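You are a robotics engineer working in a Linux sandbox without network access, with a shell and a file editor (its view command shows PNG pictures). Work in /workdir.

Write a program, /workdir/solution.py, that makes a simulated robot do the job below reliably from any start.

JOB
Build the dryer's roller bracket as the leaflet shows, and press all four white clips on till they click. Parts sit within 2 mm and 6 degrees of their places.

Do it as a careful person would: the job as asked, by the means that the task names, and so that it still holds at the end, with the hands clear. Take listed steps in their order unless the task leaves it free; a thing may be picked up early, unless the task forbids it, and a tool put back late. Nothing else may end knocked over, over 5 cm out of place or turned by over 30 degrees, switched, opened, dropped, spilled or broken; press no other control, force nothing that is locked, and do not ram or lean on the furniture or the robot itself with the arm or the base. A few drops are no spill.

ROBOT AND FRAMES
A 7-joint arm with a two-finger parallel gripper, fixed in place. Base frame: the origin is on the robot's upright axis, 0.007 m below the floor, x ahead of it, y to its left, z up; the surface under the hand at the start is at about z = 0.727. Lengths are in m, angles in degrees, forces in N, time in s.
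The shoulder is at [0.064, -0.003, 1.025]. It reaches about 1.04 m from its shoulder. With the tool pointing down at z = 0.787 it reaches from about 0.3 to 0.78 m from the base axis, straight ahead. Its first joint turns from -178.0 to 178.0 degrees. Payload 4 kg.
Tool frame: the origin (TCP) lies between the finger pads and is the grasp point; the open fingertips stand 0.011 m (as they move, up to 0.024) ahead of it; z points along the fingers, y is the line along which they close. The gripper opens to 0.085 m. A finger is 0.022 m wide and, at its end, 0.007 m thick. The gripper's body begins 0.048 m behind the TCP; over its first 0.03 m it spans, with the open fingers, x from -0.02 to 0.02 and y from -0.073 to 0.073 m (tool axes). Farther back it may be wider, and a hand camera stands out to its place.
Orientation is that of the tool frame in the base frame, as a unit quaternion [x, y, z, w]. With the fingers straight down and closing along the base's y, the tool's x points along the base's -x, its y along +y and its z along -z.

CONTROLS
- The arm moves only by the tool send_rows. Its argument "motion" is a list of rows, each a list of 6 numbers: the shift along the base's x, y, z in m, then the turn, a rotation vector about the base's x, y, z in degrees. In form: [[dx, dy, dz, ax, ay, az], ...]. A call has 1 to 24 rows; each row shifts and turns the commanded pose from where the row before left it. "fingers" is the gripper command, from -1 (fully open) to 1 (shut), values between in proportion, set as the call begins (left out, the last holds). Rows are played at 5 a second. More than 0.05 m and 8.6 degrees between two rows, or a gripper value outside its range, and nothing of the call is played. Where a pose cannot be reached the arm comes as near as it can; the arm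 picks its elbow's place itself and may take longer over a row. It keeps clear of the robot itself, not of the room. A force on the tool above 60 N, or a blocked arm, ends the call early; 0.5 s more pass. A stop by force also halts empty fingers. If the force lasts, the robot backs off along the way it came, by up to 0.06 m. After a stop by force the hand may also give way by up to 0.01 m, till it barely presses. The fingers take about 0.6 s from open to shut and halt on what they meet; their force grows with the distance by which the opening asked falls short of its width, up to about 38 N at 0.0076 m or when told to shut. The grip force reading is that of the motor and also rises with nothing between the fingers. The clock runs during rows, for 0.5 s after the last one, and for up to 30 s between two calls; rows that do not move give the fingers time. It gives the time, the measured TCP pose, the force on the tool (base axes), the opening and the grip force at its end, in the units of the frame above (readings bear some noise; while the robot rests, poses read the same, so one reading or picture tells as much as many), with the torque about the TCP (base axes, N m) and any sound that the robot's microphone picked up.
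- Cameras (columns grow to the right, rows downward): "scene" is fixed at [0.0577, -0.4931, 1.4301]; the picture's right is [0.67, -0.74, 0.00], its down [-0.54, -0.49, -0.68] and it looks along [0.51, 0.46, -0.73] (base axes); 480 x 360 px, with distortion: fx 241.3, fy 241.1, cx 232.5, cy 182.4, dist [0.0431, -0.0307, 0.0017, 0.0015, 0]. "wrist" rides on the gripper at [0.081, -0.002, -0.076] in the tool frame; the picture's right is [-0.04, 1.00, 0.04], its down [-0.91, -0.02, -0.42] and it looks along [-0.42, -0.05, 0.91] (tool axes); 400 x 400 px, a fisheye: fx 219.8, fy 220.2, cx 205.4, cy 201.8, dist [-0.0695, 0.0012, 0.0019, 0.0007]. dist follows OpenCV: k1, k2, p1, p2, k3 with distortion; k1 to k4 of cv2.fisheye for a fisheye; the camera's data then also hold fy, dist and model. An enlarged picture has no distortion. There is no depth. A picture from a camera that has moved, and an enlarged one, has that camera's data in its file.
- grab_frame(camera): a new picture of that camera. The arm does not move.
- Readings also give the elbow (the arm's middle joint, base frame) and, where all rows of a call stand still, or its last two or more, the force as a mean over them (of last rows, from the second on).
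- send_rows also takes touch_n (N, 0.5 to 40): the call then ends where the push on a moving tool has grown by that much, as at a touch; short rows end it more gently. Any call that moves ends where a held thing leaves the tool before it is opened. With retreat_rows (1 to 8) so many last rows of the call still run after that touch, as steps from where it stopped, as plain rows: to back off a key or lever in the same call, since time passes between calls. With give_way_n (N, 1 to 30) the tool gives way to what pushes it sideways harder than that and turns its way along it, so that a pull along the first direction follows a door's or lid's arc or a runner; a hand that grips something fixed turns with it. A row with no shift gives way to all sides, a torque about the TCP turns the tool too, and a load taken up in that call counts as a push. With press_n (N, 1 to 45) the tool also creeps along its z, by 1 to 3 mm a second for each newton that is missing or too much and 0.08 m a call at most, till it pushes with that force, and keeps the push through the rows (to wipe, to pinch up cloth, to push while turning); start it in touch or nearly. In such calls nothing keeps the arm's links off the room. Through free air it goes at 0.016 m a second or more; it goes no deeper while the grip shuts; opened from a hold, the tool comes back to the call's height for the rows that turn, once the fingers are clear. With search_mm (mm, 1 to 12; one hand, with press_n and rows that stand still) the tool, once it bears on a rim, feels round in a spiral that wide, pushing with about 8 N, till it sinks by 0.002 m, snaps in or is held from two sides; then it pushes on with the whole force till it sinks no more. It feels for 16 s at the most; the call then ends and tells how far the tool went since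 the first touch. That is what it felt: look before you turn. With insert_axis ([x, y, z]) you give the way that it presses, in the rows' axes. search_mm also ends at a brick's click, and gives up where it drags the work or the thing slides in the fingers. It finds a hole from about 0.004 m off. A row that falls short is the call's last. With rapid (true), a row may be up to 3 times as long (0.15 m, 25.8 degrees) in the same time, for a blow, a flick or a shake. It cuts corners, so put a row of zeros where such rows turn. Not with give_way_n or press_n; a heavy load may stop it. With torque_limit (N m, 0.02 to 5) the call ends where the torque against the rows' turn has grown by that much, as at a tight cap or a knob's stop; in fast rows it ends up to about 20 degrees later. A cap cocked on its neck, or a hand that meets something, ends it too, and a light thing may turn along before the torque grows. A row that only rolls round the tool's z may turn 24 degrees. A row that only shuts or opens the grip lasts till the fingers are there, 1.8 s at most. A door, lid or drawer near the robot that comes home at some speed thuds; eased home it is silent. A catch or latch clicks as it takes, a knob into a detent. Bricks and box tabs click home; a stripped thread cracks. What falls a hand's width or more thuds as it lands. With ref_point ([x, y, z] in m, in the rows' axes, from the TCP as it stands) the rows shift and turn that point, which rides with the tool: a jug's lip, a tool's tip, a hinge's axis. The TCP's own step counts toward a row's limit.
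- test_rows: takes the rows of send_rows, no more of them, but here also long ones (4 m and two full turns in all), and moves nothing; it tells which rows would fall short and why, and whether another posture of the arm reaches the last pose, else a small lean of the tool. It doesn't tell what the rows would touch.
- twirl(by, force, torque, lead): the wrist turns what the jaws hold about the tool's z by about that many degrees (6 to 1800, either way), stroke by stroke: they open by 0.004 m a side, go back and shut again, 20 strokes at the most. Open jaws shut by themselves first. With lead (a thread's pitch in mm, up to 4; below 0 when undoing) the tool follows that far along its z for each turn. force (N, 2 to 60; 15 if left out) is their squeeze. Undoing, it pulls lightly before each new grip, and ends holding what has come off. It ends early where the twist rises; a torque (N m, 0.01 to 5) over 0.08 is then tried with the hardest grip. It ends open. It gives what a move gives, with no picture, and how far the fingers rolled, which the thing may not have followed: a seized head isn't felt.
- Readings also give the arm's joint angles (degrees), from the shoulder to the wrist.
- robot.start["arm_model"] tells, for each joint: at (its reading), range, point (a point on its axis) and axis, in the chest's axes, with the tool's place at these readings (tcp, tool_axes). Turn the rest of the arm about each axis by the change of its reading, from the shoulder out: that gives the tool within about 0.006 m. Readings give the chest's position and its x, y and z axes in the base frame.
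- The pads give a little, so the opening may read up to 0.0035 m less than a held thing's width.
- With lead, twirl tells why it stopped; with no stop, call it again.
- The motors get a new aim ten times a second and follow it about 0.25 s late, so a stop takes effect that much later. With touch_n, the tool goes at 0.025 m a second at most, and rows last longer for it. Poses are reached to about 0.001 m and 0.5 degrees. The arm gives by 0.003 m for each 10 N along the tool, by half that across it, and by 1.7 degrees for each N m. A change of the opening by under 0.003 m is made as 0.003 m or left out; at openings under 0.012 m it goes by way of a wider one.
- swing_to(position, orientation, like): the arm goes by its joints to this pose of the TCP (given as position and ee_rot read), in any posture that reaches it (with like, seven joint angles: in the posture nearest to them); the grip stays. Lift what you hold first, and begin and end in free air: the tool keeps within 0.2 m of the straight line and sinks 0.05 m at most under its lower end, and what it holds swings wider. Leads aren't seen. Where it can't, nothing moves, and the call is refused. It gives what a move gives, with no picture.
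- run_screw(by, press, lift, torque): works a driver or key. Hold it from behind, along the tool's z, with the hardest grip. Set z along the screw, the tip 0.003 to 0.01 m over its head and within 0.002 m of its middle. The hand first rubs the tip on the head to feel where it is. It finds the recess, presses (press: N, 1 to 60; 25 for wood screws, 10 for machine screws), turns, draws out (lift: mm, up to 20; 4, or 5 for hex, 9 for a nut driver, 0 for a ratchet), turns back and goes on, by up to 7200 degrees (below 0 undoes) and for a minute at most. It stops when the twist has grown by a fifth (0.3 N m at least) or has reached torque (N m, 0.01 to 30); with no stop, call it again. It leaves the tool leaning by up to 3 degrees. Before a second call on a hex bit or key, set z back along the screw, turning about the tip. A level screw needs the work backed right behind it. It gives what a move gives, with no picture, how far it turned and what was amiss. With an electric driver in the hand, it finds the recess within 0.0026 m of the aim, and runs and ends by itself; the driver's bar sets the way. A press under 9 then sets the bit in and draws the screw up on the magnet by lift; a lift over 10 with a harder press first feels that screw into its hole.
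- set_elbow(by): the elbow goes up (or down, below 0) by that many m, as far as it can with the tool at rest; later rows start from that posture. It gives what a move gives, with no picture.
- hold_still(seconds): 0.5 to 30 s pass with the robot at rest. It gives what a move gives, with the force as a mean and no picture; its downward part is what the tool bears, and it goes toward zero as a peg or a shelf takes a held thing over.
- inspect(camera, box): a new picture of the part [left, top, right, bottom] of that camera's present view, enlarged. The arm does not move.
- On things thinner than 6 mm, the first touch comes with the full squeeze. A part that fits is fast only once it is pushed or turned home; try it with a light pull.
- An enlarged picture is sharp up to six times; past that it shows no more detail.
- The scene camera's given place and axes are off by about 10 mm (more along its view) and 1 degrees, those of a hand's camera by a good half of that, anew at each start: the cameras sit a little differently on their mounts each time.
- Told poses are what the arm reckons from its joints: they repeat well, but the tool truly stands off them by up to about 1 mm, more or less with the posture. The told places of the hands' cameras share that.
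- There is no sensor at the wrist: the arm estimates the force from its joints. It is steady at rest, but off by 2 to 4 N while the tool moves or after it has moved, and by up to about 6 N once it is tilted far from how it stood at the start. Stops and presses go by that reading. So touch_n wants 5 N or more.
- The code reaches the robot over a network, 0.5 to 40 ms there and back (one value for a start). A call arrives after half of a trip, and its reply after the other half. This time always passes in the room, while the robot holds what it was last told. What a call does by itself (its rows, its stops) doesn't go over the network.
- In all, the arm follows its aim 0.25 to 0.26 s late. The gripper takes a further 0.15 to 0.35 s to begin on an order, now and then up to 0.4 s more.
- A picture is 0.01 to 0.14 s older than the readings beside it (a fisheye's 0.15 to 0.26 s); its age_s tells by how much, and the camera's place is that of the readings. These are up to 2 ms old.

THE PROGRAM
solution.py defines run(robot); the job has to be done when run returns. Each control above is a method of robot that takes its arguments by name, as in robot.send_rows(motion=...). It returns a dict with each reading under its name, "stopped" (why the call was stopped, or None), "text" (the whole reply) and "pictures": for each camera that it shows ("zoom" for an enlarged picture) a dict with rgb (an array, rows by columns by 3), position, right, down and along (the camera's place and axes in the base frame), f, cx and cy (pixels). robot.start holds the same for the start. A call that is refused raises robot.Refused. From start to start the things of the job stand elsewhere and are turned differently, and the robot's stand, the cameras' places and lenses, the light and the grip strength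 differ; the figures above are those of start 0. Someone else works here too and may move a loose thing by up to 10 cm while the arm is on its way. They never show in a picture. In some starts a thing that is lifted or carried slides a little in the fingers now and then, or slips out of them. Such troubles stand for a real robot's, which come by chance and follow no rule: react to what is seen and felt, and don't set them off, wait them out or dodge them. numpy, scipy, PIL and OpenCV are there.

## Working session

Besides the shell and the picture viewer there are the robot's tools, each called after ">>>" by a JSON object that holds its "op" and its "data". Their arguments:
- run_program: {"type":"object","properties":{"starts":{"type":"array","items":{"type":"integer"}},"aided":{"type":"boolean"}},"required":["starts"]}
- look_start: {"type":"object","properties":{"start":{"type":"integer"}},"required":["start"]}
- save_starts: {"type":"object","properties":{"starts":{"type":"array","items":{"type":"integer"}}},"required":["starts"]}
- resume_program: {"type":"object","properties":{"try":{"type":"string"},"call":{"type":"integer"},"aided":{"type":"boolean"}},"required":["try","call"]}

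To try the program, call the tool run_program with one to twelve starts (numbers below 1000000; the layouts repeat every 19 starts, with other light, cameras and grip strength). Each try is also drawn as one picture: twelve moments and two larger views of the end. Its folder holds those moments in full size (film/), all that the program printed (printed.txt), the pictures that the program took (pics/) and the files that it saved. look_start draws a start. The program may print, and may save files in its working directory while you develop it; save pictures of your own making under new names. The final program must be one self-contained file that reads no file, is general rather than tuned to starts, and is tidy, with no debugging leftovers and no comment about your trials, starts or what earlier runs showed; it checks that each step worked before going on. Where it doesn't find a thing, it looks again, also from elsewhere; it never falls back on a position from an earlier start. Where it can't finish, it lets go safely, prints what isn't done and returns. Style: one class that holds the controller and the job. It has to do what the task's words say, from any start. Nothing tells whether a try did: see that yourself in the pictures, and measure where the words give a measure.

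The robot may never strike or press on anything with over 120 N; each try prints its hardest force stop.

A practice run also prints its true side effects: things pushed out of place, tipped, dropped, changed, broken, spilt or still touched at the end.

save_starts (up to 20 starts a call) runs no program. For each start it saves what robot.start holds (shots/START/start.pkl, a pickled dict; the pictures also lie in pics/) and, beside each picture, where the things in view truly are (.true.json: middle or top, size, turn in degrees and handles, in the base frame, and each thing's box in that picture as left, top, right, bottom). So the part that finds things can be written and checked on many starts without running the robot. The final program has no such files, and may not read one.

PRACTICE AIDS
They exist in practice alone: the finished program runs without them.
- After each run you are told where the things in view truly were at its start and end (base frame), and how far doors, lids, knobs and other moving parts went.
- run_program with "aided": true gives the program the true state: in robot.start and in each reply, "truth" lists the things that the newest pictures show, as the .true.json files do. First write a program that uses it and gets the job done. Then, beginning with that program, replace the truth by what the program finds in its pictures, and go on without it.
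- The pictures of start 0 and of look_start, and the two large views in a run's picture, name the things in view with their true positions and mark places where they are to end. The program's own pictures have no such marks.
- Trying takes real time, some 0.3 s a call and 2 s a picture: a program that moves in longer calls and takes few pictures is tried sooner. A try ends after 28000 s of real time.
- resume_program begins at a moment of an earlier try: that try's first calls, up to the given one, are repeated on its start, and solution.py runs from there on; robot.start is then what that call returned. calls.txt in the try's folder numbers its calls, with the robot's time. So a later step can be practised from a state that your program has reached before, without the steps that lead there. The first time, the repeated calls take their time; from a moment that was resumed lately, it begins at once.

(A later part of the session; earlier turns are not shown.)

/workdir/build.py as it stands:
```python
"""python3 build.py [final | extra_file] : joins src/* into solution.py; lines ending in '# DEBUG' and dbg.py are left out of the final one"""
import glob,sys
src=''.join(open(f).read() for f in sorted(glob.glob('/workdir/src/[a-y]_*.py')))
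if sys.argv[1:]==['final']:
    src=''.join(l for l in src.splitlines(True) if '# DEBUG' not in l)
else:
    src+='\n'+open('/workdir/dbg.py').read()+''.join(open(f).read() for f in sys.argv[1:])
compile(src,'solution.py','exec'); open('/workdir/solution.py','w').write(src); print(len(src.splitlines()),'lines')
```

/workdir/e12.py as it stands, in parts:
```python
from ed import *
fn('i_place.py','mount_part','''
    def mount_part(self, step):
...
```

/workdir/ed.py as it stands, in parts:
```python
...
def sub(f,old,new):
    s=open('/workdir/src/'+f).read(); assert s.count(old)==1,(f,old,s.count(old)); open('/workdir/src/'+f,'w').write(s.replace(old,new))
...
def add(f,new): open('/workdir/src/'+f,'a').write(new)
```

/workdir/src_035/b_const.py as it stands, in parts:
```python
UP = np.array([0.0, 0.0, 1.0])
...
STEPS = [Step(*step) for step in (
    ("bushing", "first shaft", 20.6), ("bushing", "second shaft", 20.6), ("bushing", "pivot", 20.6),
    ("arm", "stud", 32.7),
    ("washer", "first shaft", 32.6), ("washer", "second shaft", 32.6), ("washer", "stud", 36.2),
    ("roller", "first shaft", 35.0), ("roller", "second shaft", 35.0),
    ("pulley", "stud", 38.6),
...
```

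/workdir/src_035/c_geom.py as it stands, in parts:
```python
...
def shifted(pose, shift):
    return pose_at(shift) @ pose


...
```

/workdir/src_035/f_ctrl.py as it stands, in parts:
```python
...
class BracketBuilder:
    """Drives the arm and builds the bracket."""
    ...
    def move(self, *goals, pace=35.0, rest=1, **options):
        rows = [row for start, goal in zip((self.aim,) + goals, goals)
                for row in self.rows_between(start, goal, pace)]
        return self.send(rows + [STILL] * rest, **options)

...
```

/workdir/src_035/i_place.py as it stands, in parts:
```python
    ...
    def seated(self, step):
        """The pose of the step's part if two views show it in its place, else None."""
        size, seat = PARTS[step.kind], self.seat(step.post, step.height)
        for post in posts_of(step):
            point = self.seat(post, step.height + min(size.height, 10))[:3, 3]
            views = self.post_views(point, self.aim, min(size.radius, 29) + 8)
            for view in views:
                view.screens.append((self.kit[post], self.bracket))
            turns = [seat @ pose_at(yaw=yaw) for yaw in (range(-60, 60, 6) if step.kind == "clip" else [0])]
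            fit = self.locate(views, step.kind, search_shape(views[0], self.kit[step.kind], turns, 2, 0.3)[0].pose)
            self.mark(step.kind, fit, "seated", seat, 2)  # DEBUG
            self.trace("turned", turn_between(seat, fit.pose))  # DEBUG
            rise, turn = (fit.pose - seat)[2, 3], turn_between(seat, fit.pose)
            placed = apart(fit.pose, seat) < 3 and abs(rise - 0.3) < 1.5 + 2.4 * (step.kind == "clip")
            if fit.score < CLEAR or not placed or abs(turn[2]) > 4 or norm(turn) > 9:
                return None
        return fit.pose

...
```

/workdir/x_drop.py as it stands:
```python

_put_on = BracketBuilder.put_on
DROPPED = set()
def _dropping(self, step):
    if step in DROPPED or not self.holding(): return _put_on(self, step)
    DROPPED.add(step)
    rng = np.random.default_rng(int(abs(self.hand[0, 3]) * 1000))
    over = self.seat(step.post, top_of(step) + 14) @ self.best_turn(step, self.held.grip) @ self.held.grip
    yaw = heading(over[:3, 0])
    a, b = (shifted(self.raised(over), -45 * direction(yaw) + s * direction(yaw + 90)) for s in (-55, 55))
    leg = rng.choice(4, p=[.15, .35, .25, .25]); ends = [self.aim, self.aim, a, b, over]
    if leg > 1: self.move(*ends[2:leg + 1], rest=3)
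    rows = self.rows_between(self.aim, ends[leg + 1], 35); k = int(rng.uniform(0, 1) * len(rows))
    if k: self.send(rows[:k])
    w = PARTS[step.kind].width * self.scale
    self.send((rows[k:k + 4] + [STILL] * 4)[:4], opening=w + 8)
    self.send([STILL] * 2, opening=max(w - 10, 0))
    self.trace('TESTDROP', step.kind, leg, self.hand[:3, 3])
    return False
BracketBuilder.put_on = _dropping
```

```bash
cd /workdir && python3 - <<'E'
from ed import *
sub('i_place.py','abs(rise - 0.3) < 1.5 + 2.4 * (step.kind == "clip")','-2.8 < rise < (4.2 if step.kind == "clip" else 1.8)')
s=open('x_drop.py').read()
s=s.replace('DROPPED = set()','DROPPED = []').replace('if step in DROPPED or not','if DROPPED.count(step) >= TIMES.get(step.kind, 0) or not').replace('DROPPED.add(step)','DROPPED.append(step); TRIES[0] = 0')
s=s.replace('p=[.15, .35, .25, .25]); ends','p=[.4, .35, .15, .1])\n    if leg == 0: self.move(shifted(self.aim, -rng.uniform(0, 1) * max(self.aim[2, 3] - LOW[0] - 8, 0) * UP))\n    ends')
s+='''
TRIES = [0]; LOW = [0]; _take = BracketBuilder.take; _close = BracketBuilder.close_on; _mount = BracketBuilder.mount_part
def _t(self, *a):
    TRIES[0] += 1
    if TRIES[0] > 8: raise RuntimeError('too many tries')
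    return _take(self, *a)
def _c(self, *a): LOW[0] = self.aim[2, 3]; return _close(self, *a)
def _m(self, step):
    TRIES[0] = 0
    if not any(TIMES.get(s.kind) for s in STEPS[len(self.done):]): raise RuntimeError('test over')
    return _mount(self, step)
BracketBuilder.take = _t; BracketBuilder.close_on = _c; BracketBuilder.mount_part = _m
'''
open('x_drop.py','w').write(s)
E
echo "TIMES = dict(clip=2)" > x_t.py; python3 build.py x_drop.py x_t.py
```

```text
1664 lines
```

>>> {"op": "run_program", "data": {"starts": [205,216,239,18], "aided": true}}

```text
start 205: the program ran to its end; ended at 1645 s after 833 calls; force stops 0; side effects: none; picture: runs/037_start205/film.png
truly, at the start (base frame, m): dryer roller bracket middle [0.66, 0.017, 0.769], turned -78.0 degrees; bronze bushing middle [0.465, 0.323, 0.728], turned 128.0 degrees; red fiber washer middle [0.532, 0.245, 0.745], turned 85.0 degrees; black drum roller middle [0.62, 0.358, 0.745], turned -97.0 degrees; red fiber washer middle [0.537, 0.309, 0.745], turned -76.0 degrees; bronze bushing middle [0.547, -0.092, 0.74], turned -71.0 degrees; red fiber washer middle [0.504, -0.166, 0.745], turned 57.0 degrees; black drum roller middle [0.559, -0.295, 0.745], turned -30.0 degrees; red fiber washer middle [0.501, -0.228, 0.745], turned -83.0 degrees; bronze bushing middle [0.504, 0.452, 0.728], turned -50.0 degrees; idler arm middle [0.537, 0.022, 0.76], turned 95.0 degrees; red fiber washer middle [0.528, 0.177, 0.745], turned 100.0 degrees; yellow idler pulley middle [0.44, -0.082, 0.732], turned -132.0 degrees; white retaining clip middle [0.604, 0.302, 0.745], turned -98.0 degrees; white retaining clip middle [0.568, -0.232, 0.745], turned -94.0 degrees; white retaining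 clip middle [0.538, 0.375, 0.745], turned -95.0 degrees
truly, at the end (base frame, m): dryer roller bracket middle [0.662, 0.017, 0.769], turned -79.0 degrees; black drum roller middle [0.638, 0.134, 0.78], turned -116.0 degrees; red fiber washer middle [0.638, 0.135, 0.792], turned -94.0 degrees; black drum roller middle [0.685, -0.1, 0.78], turned -4.0 degrees; idler arm middle [0.651, 0.011, 0.785], turned -79.0 degrees; yellow idler pulley middle [0.654, -0.005, 0.783], turned -120.0 degrees; white retaining clip middle [0.604, 0.302, 0.745], turned -98.0 degrees; white retaining clip middle [0.641, 0.135, 0.797], turned -79.0 degrees; white retaining clip middle [0.684, -0.104, 0.797], turned 160.0 degrees; white retaining clip middle [0.546, -0.08, 0.737], turned -130.0 degrees; dryer parts board middle [0.632, 0.033, 0.736], turned -94.0 degrees
14 RuntimeError('too many tries')

start 216: the program ran to its end; ended at 832 s after 469 calls; force stops 0; side effects: none; picture: runs/037_start216/film.png
truly, at the start (base frame, m): dryer roller bracket middle [0.756, 0.134, 0.771], turned -74.0 degrees; bronze bushing middle [0.503, 0.36, 0.732], turned 156.0 degrees; red fiber washer middle [0.607, 0.326, 0.749], turned 77.0 degrees; black drum roller middle [0.686, 0.447, 0.748], turned 174.0 degrees; red fiber washer middle [0.605, 0.389, 0.749], turned 107.0 degrees; bronze bushing middle [0.694, -0.035, 0.744], turned -160.0 degrees; red fiber washer middle [0.624, -0.072, 0.749], turned -85.0 degrees; black drum roller middle [0.708, -0.245, 0.748], turned -93.0 degrees; red fiber washer middle [0.625, -0.133, 0.749], turned -86.0 degrees; bronze bushing middle [0.655, 0.545, 0.732], turned 96.0 degrees; idler arm middle [0.626,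 0.128, 0.763], turned 110.0 degrees; red fiber washer middle [0.61, 0.259, 0.749], turned 75.0 degrees; yellow idler pulley middle [0.751, -0.123, 0.747], turned -159.0 degrees; white retaining clip middle [0.67, 0.387, 0.748], turned -88.0 degrees; white retaining clip middle [0.692, -0.128, 0.748], turned -86.0 degrees; white retaining clip middle [0.598, 0.451, 0.748], turned -73.0 degrees
truly, at the end (base frame, m): dryer roller bracket middle [0.757, 0.134, 0.771], turned -74.0 degrees; red fiber washer middle [0.789, 0.023, 0.794], turned 44.0 degrees; black drum roller middle [0.724, 0.245, 0.782], turned 160.0 degrees; black drum roller middle [0.789, 0.022, 0.782], turned -6.0 degrees; idler arm middle [0.746, 0.128, 0.786], turned -74.0 degrees; yellow idler pulley middle [0.75, 0.112, 0.785], turned -127.0 degrees; white retaining clip middle [0.67, 0.387, 0.748], turned -88.0 degrees; white retaining clip middle [0.769, 0.051, 0.761], turned 99.0 degrees; dryer parts board middle [0.725, 0.131, 0.74], turned -88.0 degrees; leaflet middle [0.998, -0.187, 0.859], turned -86.0 degrees; white guest towel middle [1.149, 0.235, 0.895], its own corners [[1.133, 0.345, 0.779], [1.145, 0.127, 0.779], [1.168, 0.126, 0.806], [1.154, 0.344, 0.805]], 11% lying open
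13 RuntimeError('the arm is blocked: stopped in row 6: the arm was blocked; the commanded pose is now the measured one')

start 239: the program ran to its end; ended at 1037 s after 467 calls; force stops 0; side effects: none; picture: runs/037_start239/film.png
truly, at the start (base frame, m): dryer roller bracket middle [0.699, 0.091, 0.767], turned 111.0 degrees; bronze bushing middle [0.571, 0.341, 0.739], turned -140.0 degrees; red fiber washer middle [0.517, 0.32, 0.744], turned 98.0 degrees; black drum roller middle [0.519, 0.531, 0.738], turned 66.0 degrees; red fiber washer middle [0.511, 0.383, 0.744], turned 110.0 degrees; bronze bushing middle [0.409, 0.125, 0.728], turned -56.0 degrees; red fiber washer middle [0.563, -0.086, 0.744], turned 96.0 degrees; black drum roller middle [0.506, -0.199, 0.732], turned -113.0 degrees; red fiber washer middle [0.57, -0.148, 0.744], turned 95.0 degrees; bronze bushing middle [0.555, 0.282, 0.739], turned -122.0 degrees; idler arm middle [0.564, 0.121, 0.759], turned -84.0 degrees; red fiber washer middle [0.526, 0.251, 0.744], turned -74.0 degrees; yellow idler pulley middle [0.469, 0.041, 0.731], turned 88.0 degrees; white retaining clip middle [0.577, 0.385, 0.744], turned -92.0 degrees; white retaining clip middle [0.636, -0.138, 0.744], turned -83.0 degrees; white retaining clip middle [0.501, 0.445, 0.744], turned -73.0 degrees
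truly, at the end (base frame, m): dryer roller bracket middle [0.697, 0.089, 0.767], turned 110.0 degrees; bronze bushing middle [0.725, 0.046, 0.76], turned -180.0 degrees; black drum roller middle [0.656, 0.199, 0.778], turned 12.0 degrees; red fiber washer middle [0.739, -0.022, 0.79], turned 67.0 degrees; red fiber washer middle [0.656, 0.2, 0.79], turned 130.0 degrees; black drum roller middle [0.739, -0.022, 0.778], turned -96.0 degrees; idler arm middle [0.707, 0.095, 0.783], turned 110.0 degrees; yellow idler pulley middle [0.702, 0.11, 0.781], turned 93.0 degrees; white retaining clip middle [0.577, 0.385, 0.744], turned -92.0 degrees; white retaining clip middle [0.703, -0.003, 0.757], turned -167.0 degrees; white retaining clip middle [0.501, 0.445, 0.744], turned -73.0 degrees; white retaining clip middle [0.574, -0.213, 0.744], turned -74.0 degrees; dryer parts board middle [0.651, 0.129, 0.735], turned -84.0 degrees; leaflet middle [0.953, -0.176, 0.854], turned -83.0 degrees; small red t-shirt middle [0.701, -0.366, 0.76], its own corners (two of the hem, then the upper outer ends) [[0.624, -0.379, 0.728], [0.684, -0.366, 0.728], [0.753, -0.451, 0.733], [0.627, -0.31, 0.728]], the middle of its top edge [0.796, -0.378, 0.728], 18% lying open; white wash tub middle [0.704, -0.375, 0.751], turned -84.0 degrees
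12 RuntimeError('too many tries')

start 18: the program ran to its end; ended at 1372 s after 632 calls; force stops 0; side effects: none; picture: runs/037_start18/film.png
truly, at the start (base frame, m): dryer roller bracket middle [0.71, 0.033, 0.764], turned -93.0 degrees; bronze bushing middle [0.515, 0.222, 0.736], turned 36.0 degrees; red fiber washer middle [0.545, 0.262, 0.741], turned 61.0 degrees; black drum roller middle [0.573, 0.479, 0.729], turned 114.0 degrees; red fiber washer middle [0.544, 0.323, 0.741], turned 90.0 degrees; bronze bushing middle [0.452, 0.09, 0.724], turned 153.0 degrees; red fiber washer middle [0.54, -0.144, 0.741], turned 103.0 degrees; black drum roller middle [0.466, -0.214, 0.729], turned 33.0 degrees; red fiber washer middle [0.541, -0.205, 0.741], turned -87.0 degrees; bronze bushing middle [0.421, 0.197, 0.724], turned -76.0 degrees; idler arm middle [0.563, 0.073, 0.755], turned 86.0 degrees; red fiber washer middle [0.544, 0.194, 0.741], turned -73.0 degrees; yellow idler pulley middle [0.536, -0.067, 0.74], turned 153.0 degrees; white retaining clip middle [0.61, 0.323, 0.74], turned -68.0 degrees; white retaining clip middle [0.606, -0.204, 0.74], turned -93.0 degrees; white retaining clip middle [0.542, 0.389, 0.74], turned -108.0 degrees
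truly, at the end (base frame, m): dryer roller bracket middle [0.71, 0.033, 0.764], turned -93.0 degrees; red fiber washer middle [0.704, -0.084, 0.787], turned 28.0 degrees; black drum roller middle [0.716, 0.151, 0.775], turned 50.0 degrees; black drum roller middle [0.704, -0.085, 0.775], turned 60.0 degrees; red fiber washer middle [0.716, 0.151, 0.787], turned -44.0 degrees; idler arm middle [0.699, 0.031, 0.779], turned -93.0 degrees; yellow idler pulley middle [0.698, 0.014, 0.778], turned 164.0 degrees; white retaining clip middle [0.708, -0.084, 0.792], turned -93.0 degrees; white retaining clip middle [0.645, 0.135, 0.743], turned -122.0 degrees; white retaining clip middle [0.59, 0.028, 0.746], turned 12.0 degrees; white retaining clip middle [0.72, 0.151, 0.792], turned -93.0 degrees; dryer parts board middle [0.653, 0.058, 0.732], turned -90.0 degrees
14 RuntimeError('too many tries')
```

```bash
cd /workdir && python3 st.py '037_*'; python3 build.py final
```

```text
## 037_start18 16 steps; cli@358:cX0|cX1F|c cli@433:cX3ZE|cX0|c cli@511:cX1|(49)D|V(48)D|E|(49)DF|E|E|VE|(49)DF| :RuntimeError: too many tries
## 037_start205 16 steps; bus@45:c|(93)cS|c pul@317:D|c cli@403:cX0|cX3ZE|cZE|c cli@509:cX0|cX0|c cli@580:cX2|H|cX0|cU|cU|cS|H|E|cU|cS|| :RuntimeError: too many tries
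## 037_start216 15 steps; cli@363:cX0|cX0|c cli@438:cX3ZE|D :RuntimeError: the arm is blocked: stopped in row 6: the arm was blocked; the commanded pose is now the measured one
## 037_start239 14 steps; bus@74:(89)H|c rol@269:(12)c cli@370:cX3ZE|(33)D|(30)D|(30)C|D|D|D||H| :RuntimeError: too many tries
1560 lines
```

```bash
cd /workdir && ls && wc -l src/*.py && cat src/h_pick.py
```

```text
M0.npy
aim0.py
aim1.py
body.py
build.py
cal0.py
cal1.py
col0.py
dbg.py
det0.py
det1.py
det2.py
dev.py
dim0.py
dim1.py
dim2.py
e1.py
e10.py
e11.py
e12.py
e2.py
e3.py
e4.py
e5.py
e6.py
e7.py
e8.py
e9.py
ed.py
ex_base.py
j.py
jt.py
lg.py
lst.py
m0.npy
mont.py
pics
pv.py
res.py
runs
sh2.py
shots
show.py
solution.py
src
src_014
src_016
src_022
src_035
st.py
start0
summ.py
t1.py
t2.py
t3.py
t_clip.py
t_col.py
t_pul.py
t_red.py
t_tip.py
v
x_collect.py
x_drop.py
x_res.py
x_t.py
   19 src/a_head.py
   67 src/b_const.py
  363 src/c_geom.py
  137 src/d_shapes.py
  113 src/e_detect.py
  232 src/f_ctrl.py
  198 src/g_find.py
  280 src/h_pick.py
  177 src/i_place.py
 1586 total

    # ------------------------------------------------------------ choosing a grip

    def strain(self, hand):
        """A cost for how hard a pose is on the arm."""
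        roll = abs(wrap(heading(hand[:3, 1]) + 90 - self.bearing(hand[:3, 3])))
        short = max(28 - self.slack(hand), 0)
        return ((short / 8) ** 4 + (roll / 70) ** 2 + (max(roll - 140, 0) / 5) ** 2
                + ((180 - tilt_of(hand)) / 12) ** 2)

    def obstacles(self, point, but=None):
        """Points on the tops of what stands around a point."""
        steps = np.arange(-180, 181, 4.0)
        grid = point + np.dstack(np.meshgrid(steps, steps)).reshape(-1, 2) @ self.mat.pose[:3, :2].T
        grid[:, 2] = self.ground(grid) + self.scenery(grid)
        things = [(self.kit[part.kind], part.pose) for part in self.loose if part is not but]
        things += self.mounted() + [(self.kit["bracket"], self.bracket)]
        points = np.vstack([grid, self.fixtures] + [carry(pose, shape.points) for shape, pose in things])
        return points[norm((points - point)[:, :2]) < 180]

    @staticmethod
    def crowding(hand, width, gap, obstacles):
        """A cost for how near the hand and its camera come to some points."""
        points = local(hand, obstacles)
        boxes = np.vstack([hand_boxes(width, gap), [CAMERA_BOX]])
        aside = np.maximum(boxes[:, None, 0, :2] - points[:, :2], points[:, :2] - boxes[:, None, 1, :2]).max(axis=2)
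        room = np.maximum(aside, 3 * (points[:, 2] - boxes[:, None, 1, 2])).min(axis=1, initial=99)
        return float(np.sum(np.clip(5 - room, 0, None) ** 2))

    def grip_on(self, part, step, yaw, lean, slide=0.0):
        """The tool's pose, in the part's frame, that takes the part across its middle, `slide` off the pads' middle."""
        size, tip = PARTS[part.kind], fingertip(PARTS[part.kind].width * self.scale)
        if lean > MOST_LEAN and tilt_of(part.pose) > 30:
            return hand_pose(size.height / 2 * self.scale * UP, yaw, lean, (slide, 0, tip - size.width / 4))
        bite = max(size.bite, step.height + 1.7 - entry_of(step))
        if tilt_of(part.pose) < 8:
            bite = max(bite, min(self.ground(part.pose[:3, 3]) - part.pose[2, 3], 0) - 0.8)
        back = 0.0 if size.period else 10.0 if lean == NIP_LEAN else np.clip(np.clip(lean / 4, -5, 5) + slide, -7, 7)
        point = (bite + (FINGER_HALF_WIDTH - abs(back)) * abs(direction(lean)[1])) * UP
        if part.kind == "clip":
            point += 3.6 * self.scale * direction(90 - 2 * yaw) + (lean > MOST_LEAN) * (10 * direction(yaw) + UP)
        return hand_pose(point, yaw, lean, (-back, 0, tip))

    def weakness(self, kind, grip):
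        """A cost for a grip in which the arm would droop, or that would only nip a thin part."""
        if kind == "arm":
            return 6 * grip[1, 1] ** 2
        edge = grip[2, 3] + (fingertip(PARTS[kind].width * self.scale) + grip[:2, 2] @ grip[:2, 3]) / grip[2, 2]
        return 3 * max(edge + 2 - PARTS[kind].height / 2, 0) ** 2

    def best_turn(self, step, grip):
        """The turn on its seat, of those that the part's symmetry allows, that is easiest with this grip."""
        seat = self.seat(step.post, step.height)
        turns = [pose_at(yaw=yaw) for yaw in range(0, 360, PARTS[step.kind].period or 15)]
        return min(turns, key=lambda turn: self.strain(seat @ turn @ grip))

    def seat_strain(self, step, grip):
        """How hard it is to mount a part with this grip; at most as hard as to take it anew."""
        if 180 - tilt_of(grip) > MOST_LEAN:
            return REGRIP_COST
        return min(self.strain(self.seat(step.post, step.height) @ self.best_turn(step, grip) @ grip), REGRIP_COST)

    def leans_for(self, part):
        """The angles between the fingers and a part's axis at which it may be taken."""
        if tilt_of(part.pose) < 8 and self.lies_free(part) and (part.upside_down or part.kind == "washer"):
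            return [LEAN_RANGE[1] if part.upside_down else NIP_LEAN]
        return [-20, -10, 0, 5, 10, 15, 20, 26] + [45, 60, 75, 90] * (tilt_of(part.pose) > 30)

    def plan_grip(self, part, step):
        """The grip, and the gap beside each finger, that keep clearest and reach both part and seat."""
        width = PARTS[part.kind].width * self.scale
        obstacles = self.obstacles(part.pose[:3, 3], part)
        if tilt_of(part.pose) < 8:
            obstacles = obstacles[obstacles[:, 2] > part.pose[2, 3] + (3 if self.lies_free(part) else 8)]
        options = []
        for yaw, lean in product(range(0, 360, 60 if part.kind == "clip" else 15), self.leans_for(part)):
            grip = self.grip_on(part, step, yaw, lean)
            strain = self.strain(part.pose @ grip) + self.seat_strain(step, grip) + self.weakness(part.kind, grip)
            options += [(strain, risk + abs(slide) / 2, gap, yaw, lean, slide)
                        for gap, risk in ((8, 0), (5, 1.5), (3, 5)) for slide in (0, -8, 8)]
        best = SimpleNamespace(cost=np.inf)
        for strain, risk, gap, *angles in sorted(options):
            if strain + risk < best.cost:
                grip = self.grip_on(part, step, *angles)
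                crowding = risk + self.crowding(part.pose @ grip, width, gap, obstacles)
                if strain + crowding < best.cost:
                    best = SimpleNamespace(cost=strain + crowding, crowding=crowding, grip=grip, gap=gap)
        return best

    # ------------------------------------------------------------ picking

    def settle(self, goal, tolerance, **options):
        """Comes down onto a pose, and does so again while friction leaves the tool beside it."""
        arrived = self.move(goal, pace=12, rest=2, **options)
        for _ in range(3):
            if not arrived or (apart(goal, self.hand) < tolerance and abs((goal - self.hand)[2, 3]) < 0.8):
                break
            if (self.hand - goal)[2, 3] > 1.6:
                return False
            self.trim_aim()
            arrived = self.move(shifted(goal, 3 * UP + 1.5 * (goal - self.hand)[:3, 3]), goal, pace=6, rest=2)
        return arrived

    def approach(self, part, step):
        """Measures a part from above and from just over its grip; returns that grip's plan, or None if it is not there."""
        size = PARTS[part.kind]
        from_above = self.examine(part, heading((part.pose @ self.plan_grip(part, step).grip)[:3, 0]))
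        if from_above is None:
            return None
        plan = self.plan_grip(part, step)
        self.travel(shifted(part.pose @ plan.grip, (size.height + 22) * UP),
                    opening=size.width * self.scale + 2 * plan.gap)
        from_grip = self.close_view(self.middle(part.kind, part.pose), min(size.radius + 8, 55))
        fit = self.locate([from_above, from_grip], part.kind, part.pose)
        self.mark(part.kind, fit, "hover", part.pose, 2)  # DEBUG
        if fit.score < FAINT or fit.miss > 1.5:
            return None
        part.pose = fit.pose
        return None if self.is_loose(part) and self.is_mounted(part) else plan

    def take(self, part, step):
        """Picks a part up; tells whether the fingers got hold of it."""
        plan = self.approach(part, step)
        if plan is None:
            self.forget(part)
            self.unseen.append(part)
            if part.score > SURE:
                self.look_for(part.kind, part.pose[:3, 3])
            return False
        hemmed_in = self.lies_free(part) and plan.crowding > (40, 6, 50)[self.count_at(part, self.misses) % 3]
        if on_edge(part) or overturned(part) or hemmed_in:
            self.drag(part)
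            return False
        goal = part.pose @ plan.grip
        self.trace("plan", plan.cost, plan.crowding, "gap", plan.gap, "lean", 180 - tilt_of(plan.grip), "slack", self.slack(goal))  # DEBUG
        self.move(shifted(goal, (PARTS[part.kind].height + 6) * UP))
        unloaded = self.reading["ft_force"][2]
        if not self.settle(goal, 0.8, touch_n=8):
            self.withdraw()
            return False
        return self.close_on(part, plan, unloaded)

    def close_on(self, part, plan, unloaded):
        """Shuts the fingers on a part and lifts it; lets go of anything else."""
        size = PARTS[part.kind]
        self.send([STILL] * 4, opening=max(size.width * self.scale - 10, 0))
        grip, start = np.linalg.inv(part.pose) @ self.hand, shifted(self.aim, (self.hand - self.aim)[2, 3] * UP)
        grip = shifted(grip, grip[:3, 1] * (grip[:3, 1] @ (plan.grip - grip)[:3, 3]))
        self.trace("closed", self.opening - size.width * self.scale, self.reading["gripper_force"], (grip - plan.grip)[:3, 3], self.reading["ft_force"])  # DEBUG
        if part.upside_down:
            grip = pose_at(size.height * self.scale * UP, turn=(0, 180, 0)) @ grip
        self.held = SimpleNamespace(kind=part.kind, grip=grip, hand=self.hand)
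        if self.holding():
            self.move(shifted(start, 12 * UP), pace=5, rest=0)
            if (self.aim - self.hand)[2, 3] < 6 and unloaded - self.reading["ft_force"][2] < MOST_LOAD:
                self.forget(part)
                self.withdraw()
                return True
        self.move(start)
        self.let_go(plan.gap)
        return False

    def let_go(self, gap=5.0):
        kind, self.held = self.held.kind, None
        self.send([STILL] * 3, opening=PARTS[kind].width * self.scale + 2 * gap)
        self.withdraw()

    def room_at(self, spot, but=None):
        """How far the ground round a spot is level and bare."""
        points = self.obstacles(spot, but)
        return norm((points - spot)[abs(points[:, 2] - self.ground(spot)) > 2, :2]).min(initial=60)

    def set_down(self):
        """Lowers the held part onto a free spot of the mat.

        It is held as nearly upright as the hand allows; if it would not fall upright from
        there, it is laid upside down, with room to take it from the side.
        """
        kind, in_hand, options = self.held.kind, np.linalg.inv(self.held.grip), []
        hand = min((hand_pose((0, 0, 0), 0, lean, self.middle(kind, in_hand)) for lean in range(*LEAN_RANGE)),
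                   key=lambda hand: min(tilt_of(hand @ in_hand), 270 - tilt_of(hand @ in_hand)))
        points = np.vstack([carry(hand @ in_hand, np.vstack([self.kit[kind].points, (0, 0, 0)])),
                            finger_corners(hand, self.opening)])
        hands = [shifted(hand, (1 - points[:, 2].min()) * UP)]
        if tilt_of(hand @ in_hand) > 135:
            hands.append(hand_pose(12 * UP, 0, LEAN_RANGE[1], (0, 0, 13)))
        for spot in carry(self.mat.pose, [(x, y, 0) for x in range(-330, 331, 30) for y in range(-105, 106, 30)]):
            obstacles, room = self.obstacles(spot), self.room_at(spot)
            obstacles = obstacles[obstacles[:, 2] > self.level + 2]
            for turn in range(-90, 91, 30):
                goals = [pose_at(spot, self.bearing(spot) + turn) @ hand for hand in hands]
                cost = sum(self.strain(goal) + self.crowding(goal, self.opening, 5, obstacles) for goal in goals)
                options.append((cost + apart(goals[0], self.hand) / 100 - room, goals[0]))
        goal = min(options, key=lambda option: option[0])[1]
        self.trace("SETDOWN", goal[:3, 3], tilt_of(hand @ in_hand), min(o[0] for o in options))  # DEBUG
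        self.travel(shifted(goal, 25 * UP))
        self.move(goal, pace=6, touch_n=8)

    def lies_free(self, part):
        """Whether a part rests on the ground rather than on a peg or a post."""
        points = carry(part.pose, self.kit[part.kind].points)
        return self.is_loose(part) and (not PARTS[part.kind].peg or np.min(points[:, 2] - self.ground(points)) < 4)

    def drag(self, part):
        """Slides a part, with the fingertips on top of it, to where it has room; one on its edge is pushed over."""
        points = carry(part.pose, self.kit[part.kind].points)
        top = np.r_[points[:, :2].mean(axis=0), points[:, 2].max()]
        ways, leads = ring(1, 0), (0, min(PARTS[part.kind].radius, 14))
        if tilt_of(part.pose) > 55:
            ways = np.outer((1, -1), direction(heading(part.pose[:3, 2])))
            leads = [-28 if overturned(part) else -16 if on_edge(part) else 0]
        way = max(ways, key=lambda way: sum(self.room_at(top + length * way, part) for length in (12, 25, 40)))
        obstacles = self.obstacles(top, part)
        obstacles = obstacles[obstacles[:, 2] > top[2] - 1]
        start = min((hand_pose(top + lead * way - 3.5 * UP, heading(way) + turn, lean, (0, 0, fingertip(0)))
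                     for lead, turn, lean in product(leads, (-90, 0, 90, 180), (0, 10, 20))),
                    key=lambda hand: self.strain(hand) + self.crowding(hand, 0, 0, obstacles))
        self.trace("DRAG", part.kind, top, way)  # DEBUG
        self.travel(shifted(start, 15 * UP), opening=0)
        self.move(start, pace=6, touch_n=8)
        pressed = shifted(self.hand, -5 * UP)
        self.move(pressed, shifted(pressed, (25 + 30 * overturned(part)) * way), pace=5, touch_n=14)
        self.withdraw()
        self.forget(part)
        self.look_for(part.kind, top, part.upside_down)

    def forget(self, part):
        self.loose = [other for other in self.loose if other is not part]

    def look_for(self, kind, point, upside_down=False):
        """Looks for a part of a kind around the place where it has gone missing."""
        place, known = pose_at((*point[:2], self.level)), len(self.loose)
        view = self.look_down(place[:3, 3])
        if view is None:
            return
        self.remember(self.spot(view, kind, any_stance=True))
        self.map_fixtures(make_plan(view, place, 125, 1.0), place[:3, 3], 120)
        for part in self.loose[known:]:
            part.stray = True
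            part.upside_down = upside_down and apart(part.pose, place) < 35
        self.mark(kind, self.loose[known] if self.loose[known:] else None, "found")  # DEBUG
        self.trace("candidates", *[p.score for p in self.loose[known:]])  # DEBUG

    def count_at(self, part, others):
        return sum(other.kind == part.kind and self.covers(other.kind, other.pose, part) for other in others)

    def promise(self, part):
        return part.score - 0.03 * self.count_at(part, self.misses) - 0.12 * self.count_at(part, self.unseen)

    def choose(self, kind):
        """The most promising loose part of a kind, strays first; surveys the table if none is known."""
        for places in (None, NEAR_SURVEY, NEAR_SURVEY + FAR_SURVEY):
            if places:
                self.survey(places, kind)
            parts = [part for part in self.loose if part.kind == kind and self.promise(part) > FOUND]
            if parts:
                return max(parts, key=lambda part: (part.stray, self.promise(part)))
        raise RuntimeError(f"no loose {kind} was found")

    def measure_grip(self):
        """Measures how the part sits in the fingers; tells whether it was seen there."""
        kind = self.held.kind
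        shape, pose = self.kit[kind], self.hand @ np.linalg.inv(self.held.grip)
        if kind == "arm":
            views = [self.close_view(carry(pose, (x * self.scale, 0, 3)), 32) for x in (-64, 24)]
        else:
            views = [self.close_view(self.middle(kind, pose), PARTS[kind].radius + 10)]
        fit = fit_shape(views, shape, pose, freedom(kind, 0.5, 0.05, 3 * (kind == "arm")))
        self.mark(kind, fit, "held", pose, len(views))  # DEBUG
        swung = [pose_at(pose[:3, 3] + rise * UP, turn=angle * self.hand[:3, 1]) @ shifted(pose, -pose[:3, 3])
                 for rise in (0, -5) for angle in (0, -8, 8, -18, 18)]
        guesses = [pose] + [match.pose for match in search_shape(views[0], shape, swung, 10, 0.4)[:4]]
        slid = max((fit_shape(views, shape, guess, freedom(kind, 3, 3, 6)) for guess in guesses), key=score_of)
        self.mark(kind, slid, "free", pose, 0)  # DEBUG
        if slid.score > fit.score + 0.3 * (kind != "arm") * (1 - min(apart(fit.pose, pose), 1.1) ** 2):
            fit = slid
            self.mark(kind, fit, "SLID", pose, len(views))  # DEBUG
        if fit.score > FAINT:
            self.held.grip = np.linalg.inv(fit.pose) @ self.hand
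        return fit.score > FAINT
```

```bash
cd /workdir && cat src/f_ctrl.py src/b_const.py
```

```text
# ---------------------------------------------------------------- the job

class BracketBuilder:
    """Drives the arm and builds the bracket."""

    def __init__(self, robot):
        self.robot = robot
        self.reading = self.hand = None
        self.clicks = 0  # how often a clip was heard to snap
        self.note(robot.start)
        self.aim = self.hand  # the commanded pose
        self.mount = np.eye(4)
        self.lens = make_view(robot.start["pictures"]["wrist"], self.mount)
        self.camera = np.linalg.inv(self.hand) @ self.lens.told
        model = robot.start["arm_model"]
        joints = np.array(model["point"]) * 1000
        self.shoulder = np.array(robot.start["chest position"]) * 1000 + (*joints[0, :2], joints[1, 2])
        self.arm_length = norm(joints[3] - joints[1]) + norm(joints[5] - joints[3])
        self.hand_length = norm(np.array(model["tcp"]) * 1000 - joints[5])
        self.scale = 1.0
        self.kit = make_kit(self.scale)
        self.mat = SimpleNamespace(pose=pose_at(MAT_HEIGHT_GUESS * UP), length=0.0, width=0.0)
        self.bracket = None
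        self.fixtures = np.zeros((0, 3))  # points on the pegs and rails
        self.loose = []  # the parts that lie about
        self.misses = []  # the parts that could not be taken in this step, once for each attempt
        self.unseen = []  # those of them that did not show from close
        self.held = None  # the part in the hand: its kind, the grip, and where it was last felt
        self.done = []  # the steps whose parts were seen seated

    # ------------------------------------------------------------ moving

    def note(self, reply):
        self.reading = reply
        self.clicks += any(word in str(reply.get("heard")) for word in ("snap", "click"))
        self.hand = pose_at(np.array(reply["position"]) * 1000)
        self.hand[:3, :3] = Rotation.from_quat(reply["ee_rot"]).as_matrix()
        return reply

    @property
    def opening(self):
        return self.reading["opening"] * 1000

    @property
    def level(self):
        return self.mat.pose[2, 3]

    def holding(self):
        """Whether the fingers still bear on the part that they took."""
        return self.held is not None and -4.5 < self.opening - PARTS[self.held.kind].width * self.scale < 3

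    def bearing(self, point):
        return heading(point - self.shoulder)

    def slack(self, hand):
        """How much farther the arm could stretch at this pose."""
        return self.arm_length - norm(carry(hand, -self.hand_length * UP) - self.shoulder)

    def within_reach(self, hand):
        """The pose, drawn toward the robot if the arm would have to stretch for it."""
        return shifted(hand, min(self.slack(hand) - 20, 0) * direction(self.bearing(hand[:3, 3])))

    def send(self, rows, opening=None, **options):
        """Plays rows of shifts and turns; tells whether they ran to their end."""
        if opening is not None:
            options["fingers"] = float(np.clip(1 - 2 * opening / FULL_OPENING, -1, 1))
        rows = np.array(rows, float)
        for row in rows:
            self.aim = pose_at(self.aim[:3, 3] + row[:3], turn=row[3:]) @ shifted(self.aim, -self.aim[:3, 3])
        for first in range(0, len(rows), 24):
            motion = rows[first:first + 24] / (1000, 1000, 1000, 1, 1, 1)
            holding = self.holding()
            self.note(self.robot.send_rows(motion=motion.tolist(), **options))
            if holding:
                self.held.hand = self.hand
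            if self.reading["stopped"]:
                self.aim = self.hand
                return False
        return True

    def trim_aim(self):
        """Corrects the record of the commanded pose by a reading in free air, which scatters round it."""
        error = (self.hand - self.aim)[:3, 3]
        share = 0.3 if norm(error) < 1.5 else 1.0
        self.aim = (pose_at(self.aim[:3, 3] + share * error, turn=share * turn_between(self.aim, self.hand))
                    @ shifted(self.aim, -self.aim[:3, 3]))

    def rows_between(self, start, goal, pace):
        """Rows along a straight line that never wind the wrist through its stop."""
        ends = []
        for pose in (start, goal):
            bearing = self.bearing(pose[:3, 3])
            ends.append(bearing + wrap(heading(pose[:3, 1]) + 90 - bearing))
        roll = ends[1] - ends[0]
        lean = turn_between(start, pose_at(yaw=-roll) @ goal)
        shift = goal[:3, 3] - start[:3, 3]
        count = int(max(norm(shift) / pace, (abs(roll) + norm(lean)) / 8.4)) + 1
        turns = [pose_at(yaw=roll * share) @ pose_at(turn=lean * share) for share in np.linspace(0, 1, count + 1)]
        return [np.r_[shift / count, turn_between(a, b)] for a, b in zip(turns, turns[1:])]

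    def move(self, *goals, pace=35.0, rest=1, **options):
        rows = [row for start, goal in zip((self.aim,) + goals, goals)
                for row in self.rows_between(start, goal, pace)]
        return self.send(rows + [STILL] * rest, **options)

    def raised(self, hand):
        """The pose lifted, if need be, till the fingers pass over everything on the mat."""
        lowest = carry(hand, [(side, 0, 24) for side in (-FINGER_HALF_WIDTH, FINGER_HALF_WIDTH)])[:, 2].min()
        return shifted(hand, max(self.level + TRAVEL_HEIGHT - lowest, 0) * UP)

    def travel(self, goal, **options):
        """Goes up, across and down to a pose, and comes to rest there."""
        for _ in range(3):
            if abs(self.reading["joint angles"][2]) > MOST_ELBOW_DRIFT and not self.holding():
                self.stand_clear()
                self.swing(self.aim)
            stops = [self.raised(pose) for pose in (self.aim, goal)
                     if self.raised(pose)[2, 3] > pose[2, 3] + 3 and apart(self.aim, goal) > 5]
            if self.move(*stops, goal, rest=5, **options):
                self.trim_aim()
                if norm((goal - self.hand)[:3, 3]) < 2:
                    return
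            elif "left the tool" not in self.reading["text"]:
                raise RuntimeError("the arm is blocked: " + self.reading["stopped"])

    def withdraw(self):
        """Rises straight up to where the hand passes over everything."""
        for _ in range(2):
            if (self.raised(self.aim) - self.aim)[2, 3] > 1:
                self.move(self.raised(self.aim), pace=20)

    def stand_clear(self):
        self.withdraw()
        self.move(self.within_reach(shifted(self.aim, max(self.level + 220 - self.aim[2, 3], 0) * UP)))

    def swing(self, goal):
        """Goes to a pose in free air with the elbow up and the wrist unwound."""
        bearing = self.bearing(goal[:3, 3])
        like = [bearing, 30, 0, 80, 0, 60, wrap(heading(goal[:3, 1]) + 90 - bearing)]
        try:
            self.robot.swing_to(position=(goal[:3, 3] / 1000).tolist(), like=like,
                                orientation=Rotation.from_matrix(goal[:3, :3]).as_quat().tolist())
        except self.robot.Refused:
            self.move(goal)
        self.send([STILL] * 3)
        self.aim = self.hand

    # ------------------------------------------------------------ looking

    def above(self, point, distance, yaw, lean):
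        """The tool pose that has the camera straight above a point."""
        return hand_pose(point + distance * UP, yaw, lean, (self.camera @ self.mount)[:3, 3])

    def wide_view(self):
        return make_view(self.robot.grab_frame(camera="wrist")["pictures"]["wrist"], self.mount)

    def close_view(self, point, radius):
        """An enlarged picture of what lies within `radius` of a point."""
        self.lens.pose = self.hand @ self.camera @ self.mount
        size = np.array(self.lens.rgb.shape[1::-1])
        half = int(np.clip(self.lens.focal[0] * np.arctan2(radius, norm(point - self.lens.pose[:3, 3])), 33, 150))
        left, top = np.clip(project(self.lens, point) - half, 0, size - 2 * half).astype(int).tolist()
        reply = self.robot.inspect(camera="wrist", box=[left, top, left + 2 * half, top + 2 * half])
        view = make_view(reply["pictures"]["zoom"], self.mount)
        view.screens.append((make_shape(1, blocks=hand_boxes(self.opening, 0)[[0, 1, 5, 6]]), self.hand))
        return view

    def overview(self, bearing):
        """A wide picture of the table from high up, and its plan."""
        spot = np.r_[self.shoulder[:2], self.level] + 560 * direction(bearing)
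        self.swing(self.above(spot, 440, bearing, 18))
        view = self.wide_view()
        return view, make_plan(view, pose_at(spot), 640, 2.0)

    def find_mat(self):
        """Finds the blue mat; returns the places of the red patches on it."""
        self.move(shifted(self.hand, max(self.level + 330 - self.hand[2, 3], 0) * UP), opening=FULL_OPENING)
        bearings = [0, -55, 55, 100, 25, -25, -100]
        for _ in range(10):
            if not bearings:
                break
            bearing = bearings.pop(0)
            view, plan = self.overview(bearing)
            for mat in sorted(blobs(plan, ndimage.binary_opening(is_blue(plan.rgb), iterations=2)),
                              key=lambda blob: -blob.area)[:3]:
                washers = [red.pose[:3, 3] for red in red_patches(plan, depth_in(mat, plan.points) > 6)]
                if mat.area < 50000 or not washers:
                    continue
                if abs(self.bearing(mat.pose[:3, 3]) - bearing) < 9:
                    self.mat = mat
                    return washers
                bearings.insert(0, self.bearing(mat.pose[:3, 3]))
                break
        raise RuntimeError("the mat with the parts was not found")

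    def calibrate(self, washer):
        """Finds the camera's mount, the mat's height and the kit's scale from views of a washer."""
        bearing = self.bearing(washer)
        start = np.r_[np.zeros(6), washer + PARTS["washer"].peg * UP, 0.97]
        doubt = np.array([8, 8, 10, 0.8, 0.8, 0.8, 50, 50, 12, 0.04])
        state, sightings = start, []

        def errors(values):
            parts = [(values - start) / doubt]
            for edges in sightings:
                edges.view.pose = edges.view.told @ pose_at(values[:3], turn=values[3:6])
                parts.append(edges.weight * edge_errors(edges, pose_at(values[6:9]), values[9]) / edges.per_mm)
            return np.concatenate(parts)

        for roll, lean, offset in CALIBRATION_VIEWS:
            goal = hand_pose(state[6:9], bearing + roll, lean, offset)
            if roll:
                self.swing(goal)
            else:
                self.move(goal, rest=5)
            edges = washer_edges(self.close_view(state[6:9], 24 if len(sightings) > 3 else 42), state[6:9], state[9])
            if edges is not None:
                sightings.append(edges)
                state = least_squares(errors, state, x_scale=doubt, loss="soft_l1", f_scale=0.3).x
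                self.mount = pose_at(state[:3], turn=state[3:6])
            elif not sightings:
                return False
        self.trace("calibration", state, len(sightings), np.std(errors(state)[10:]))  # DEBUG
        if len(sightings) < len(CALIBRATION_VIEWS) - 1 or np.std(errors(state)[10:]) > 0.6:
            self.mount = np.eye(4)
            return False
        self.scale = float(state[9])
        self.kit = make_kit(self.scale)
        self.mat.pose[2, 3] = state[8] - PARTS["washer"].peg * self.scale
        return True

UP = np.array([0.0, 0.0, 1.0])
STILL = [0.0] * 6
EDGE_STEP = 1.2  # the change of contrast per pixel that counts as half an edge
FAINT, FOUND, CLEAR, SURE = 0.35, 0.45, 0.53, 0.7  # shares of a model's outline that a picture has to show

MAT_HEIGHT_GUESS = 735.0
TRAVEL_HEIGHT = 88.0  # of the fingertips above the mat
FULL_OPENING = 85.0
FINGER_HALF_WIDTH = 11.0
CAMERA_BOX = ((30, -32, -150), (104, 32, -62))
MOST_LEAN = 36.0  # of the fingers against a part that is to be mounted
MOST_ELBOW_DRIFT = 35.0  # of the third joint, before the arm is straightened up
LEAN_RANGE = (-49, 67)  # of fingers that touch the ground; beyond it the camera or the body would
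CLIP_FORCE = 42.0  # N; pressing ends once the push has passed this
NIP_LEAN = 30.0  # of the fingers against a washer that lies flat; upright ones ride up on it
MOST_LOAD = 7.0  # N; what pulls harder when lifted is no loose part
REGRIP_COST = 40.0
FINGERTIPS = ((0, 13, 26, 43, 58, 72, 85), (24.0, 24.1, 23.7, 21.9, 19.2, 15.5, 10.8))  # opening: reach

# The kit's measures, to be multiplied by the scale that calibration finds.
MAT_THICKNESS = 12.0
MAT_LENGTH = 791.3
MAT_RIM = 4.0
PLATE_HEIGHT = 20.6
BRACKET_HALF = np.array([165.0, 55.0])
TIP_LENGTH = 9.2

# For each part: how high it is laid out on its peg, a radius at which its colour shows,
# its width in the grip, how far above its foot the fingertips then are, and the turn
# after which it looks the same again (0 if it is round).
PARTS = dict(
    arm=SimpleNamespace(radius=88.0, height=36.0, peg=8.0, face=11.0, width=12.0, bite=5.5, period=360),
    roller=SimpleNamespace(radius=29.0, height=22.0, peg=0.0, face=25.0, width=58.0, bite=5.0, period=0),
    pulley=SimpleNamespace(radius=24.5, height=20.0, peg=0.0, face=22.5, width=49.0, bite=3.0, period=0),
    washer=SimpleNamespace(radius=13.5, height=2.4, peg=10.0, face=10.5, width=27.0, bite=-3.0, period=0),
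    clip=SimpleNamespace(radius=17.0, height=6.0, peg=8.0, face=6.8, width=26.2, bite=-1.5, period=120),
    bushing=SimpleNamespace(radius=10.5, height=12.0, peg=0.0, face=8.8, width=21.0, bite=2.0, period=0))

# Places on the bracket, whose y points to its flange, and heights of foot and shoulder.
POSTS = {
    "first shaft": SimpleNamespace(x=-122, y=0, foot=20.6, shoulder=60.6, radius=5.95, tip=4.15),
    "second shaft": SimpleNamespace(x=122, y=0, foot=20.6, shoulder=60.6, radius=5.95, tip=4.15),
    "pivot": SimpleNamespace(x=-52, y=-12, foot=20.6, shoulder=36.8, radius=5.95, tip=4.15),
    "stop pin": SimpleNamespace(x=62, y=-12, foot=20.6, shoulder=32.9, radius=7.95, tip=2.95),
    "stud": SimpleNamespace(x=20, y=-12, foot=36.2, shoulder=59.5, radius=5.95, tip=4.15)}

# The leaflet's steps: the part, where it goes, and the height of its foot there.
Step = namedtuple("Step", "kind post height")
STEPS = [Step(*step) for step in (
    ("bushing", "first shaft", 20.6), ("bushing", "second shaft", 20.6), ("bushing", "pivot", 20.6),
    ("arm", "stud", 32.7),
    ("washer", "first shaft", 32.6), ("washer", "second shaft", 32.6), ("washer", "stud", 36.2),
    ("roller", "first shaft", 35.0), ("roller", "second shaft", 35.0),
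    ("pulley", "stud", 38.6),
    ("washer", "first shaft", 57.0), ("washer", "second shaft", 57.0),
    ("clip", "first shaft", 60.7), ("clip", "second shaft", 60.7),
    ("clip", "pivot", 36.9), ("clip", "stud", 59.6))]

# Roll and lean of the hand, and where the washer then lies in the tool's frame.
CALIBRATION_VIEWS = (
    (0, 0, (50, 0, 150)), (0, 0, (0, 0, 80)), (-100, 0, (0, 0, 80)), (100, 0, (0, 0, 80)),
    (1, 0, (80, 0, 80)), (0, 0, (30, 60, 80)), (0, 0, (30, -60, 80)), (0, 28, (0, 0, 90)),
    (0, -18, (0, 0, 85)))

# Places to look down on, in the mat's frame, whose y points away from the robot.
NEAR_SURVEY = [(x, -170) for x in (-400, -200, 0, 200, 380)] + [(x, 30) for x in (340, 160, -20, -200, -390)]
FAR_SURVEY = [(-100, 210), (-350, 210), (-580, 30), (-580, -170)] + [(x, -350) for x in (-400, -180, 40, 260, 480)]
```

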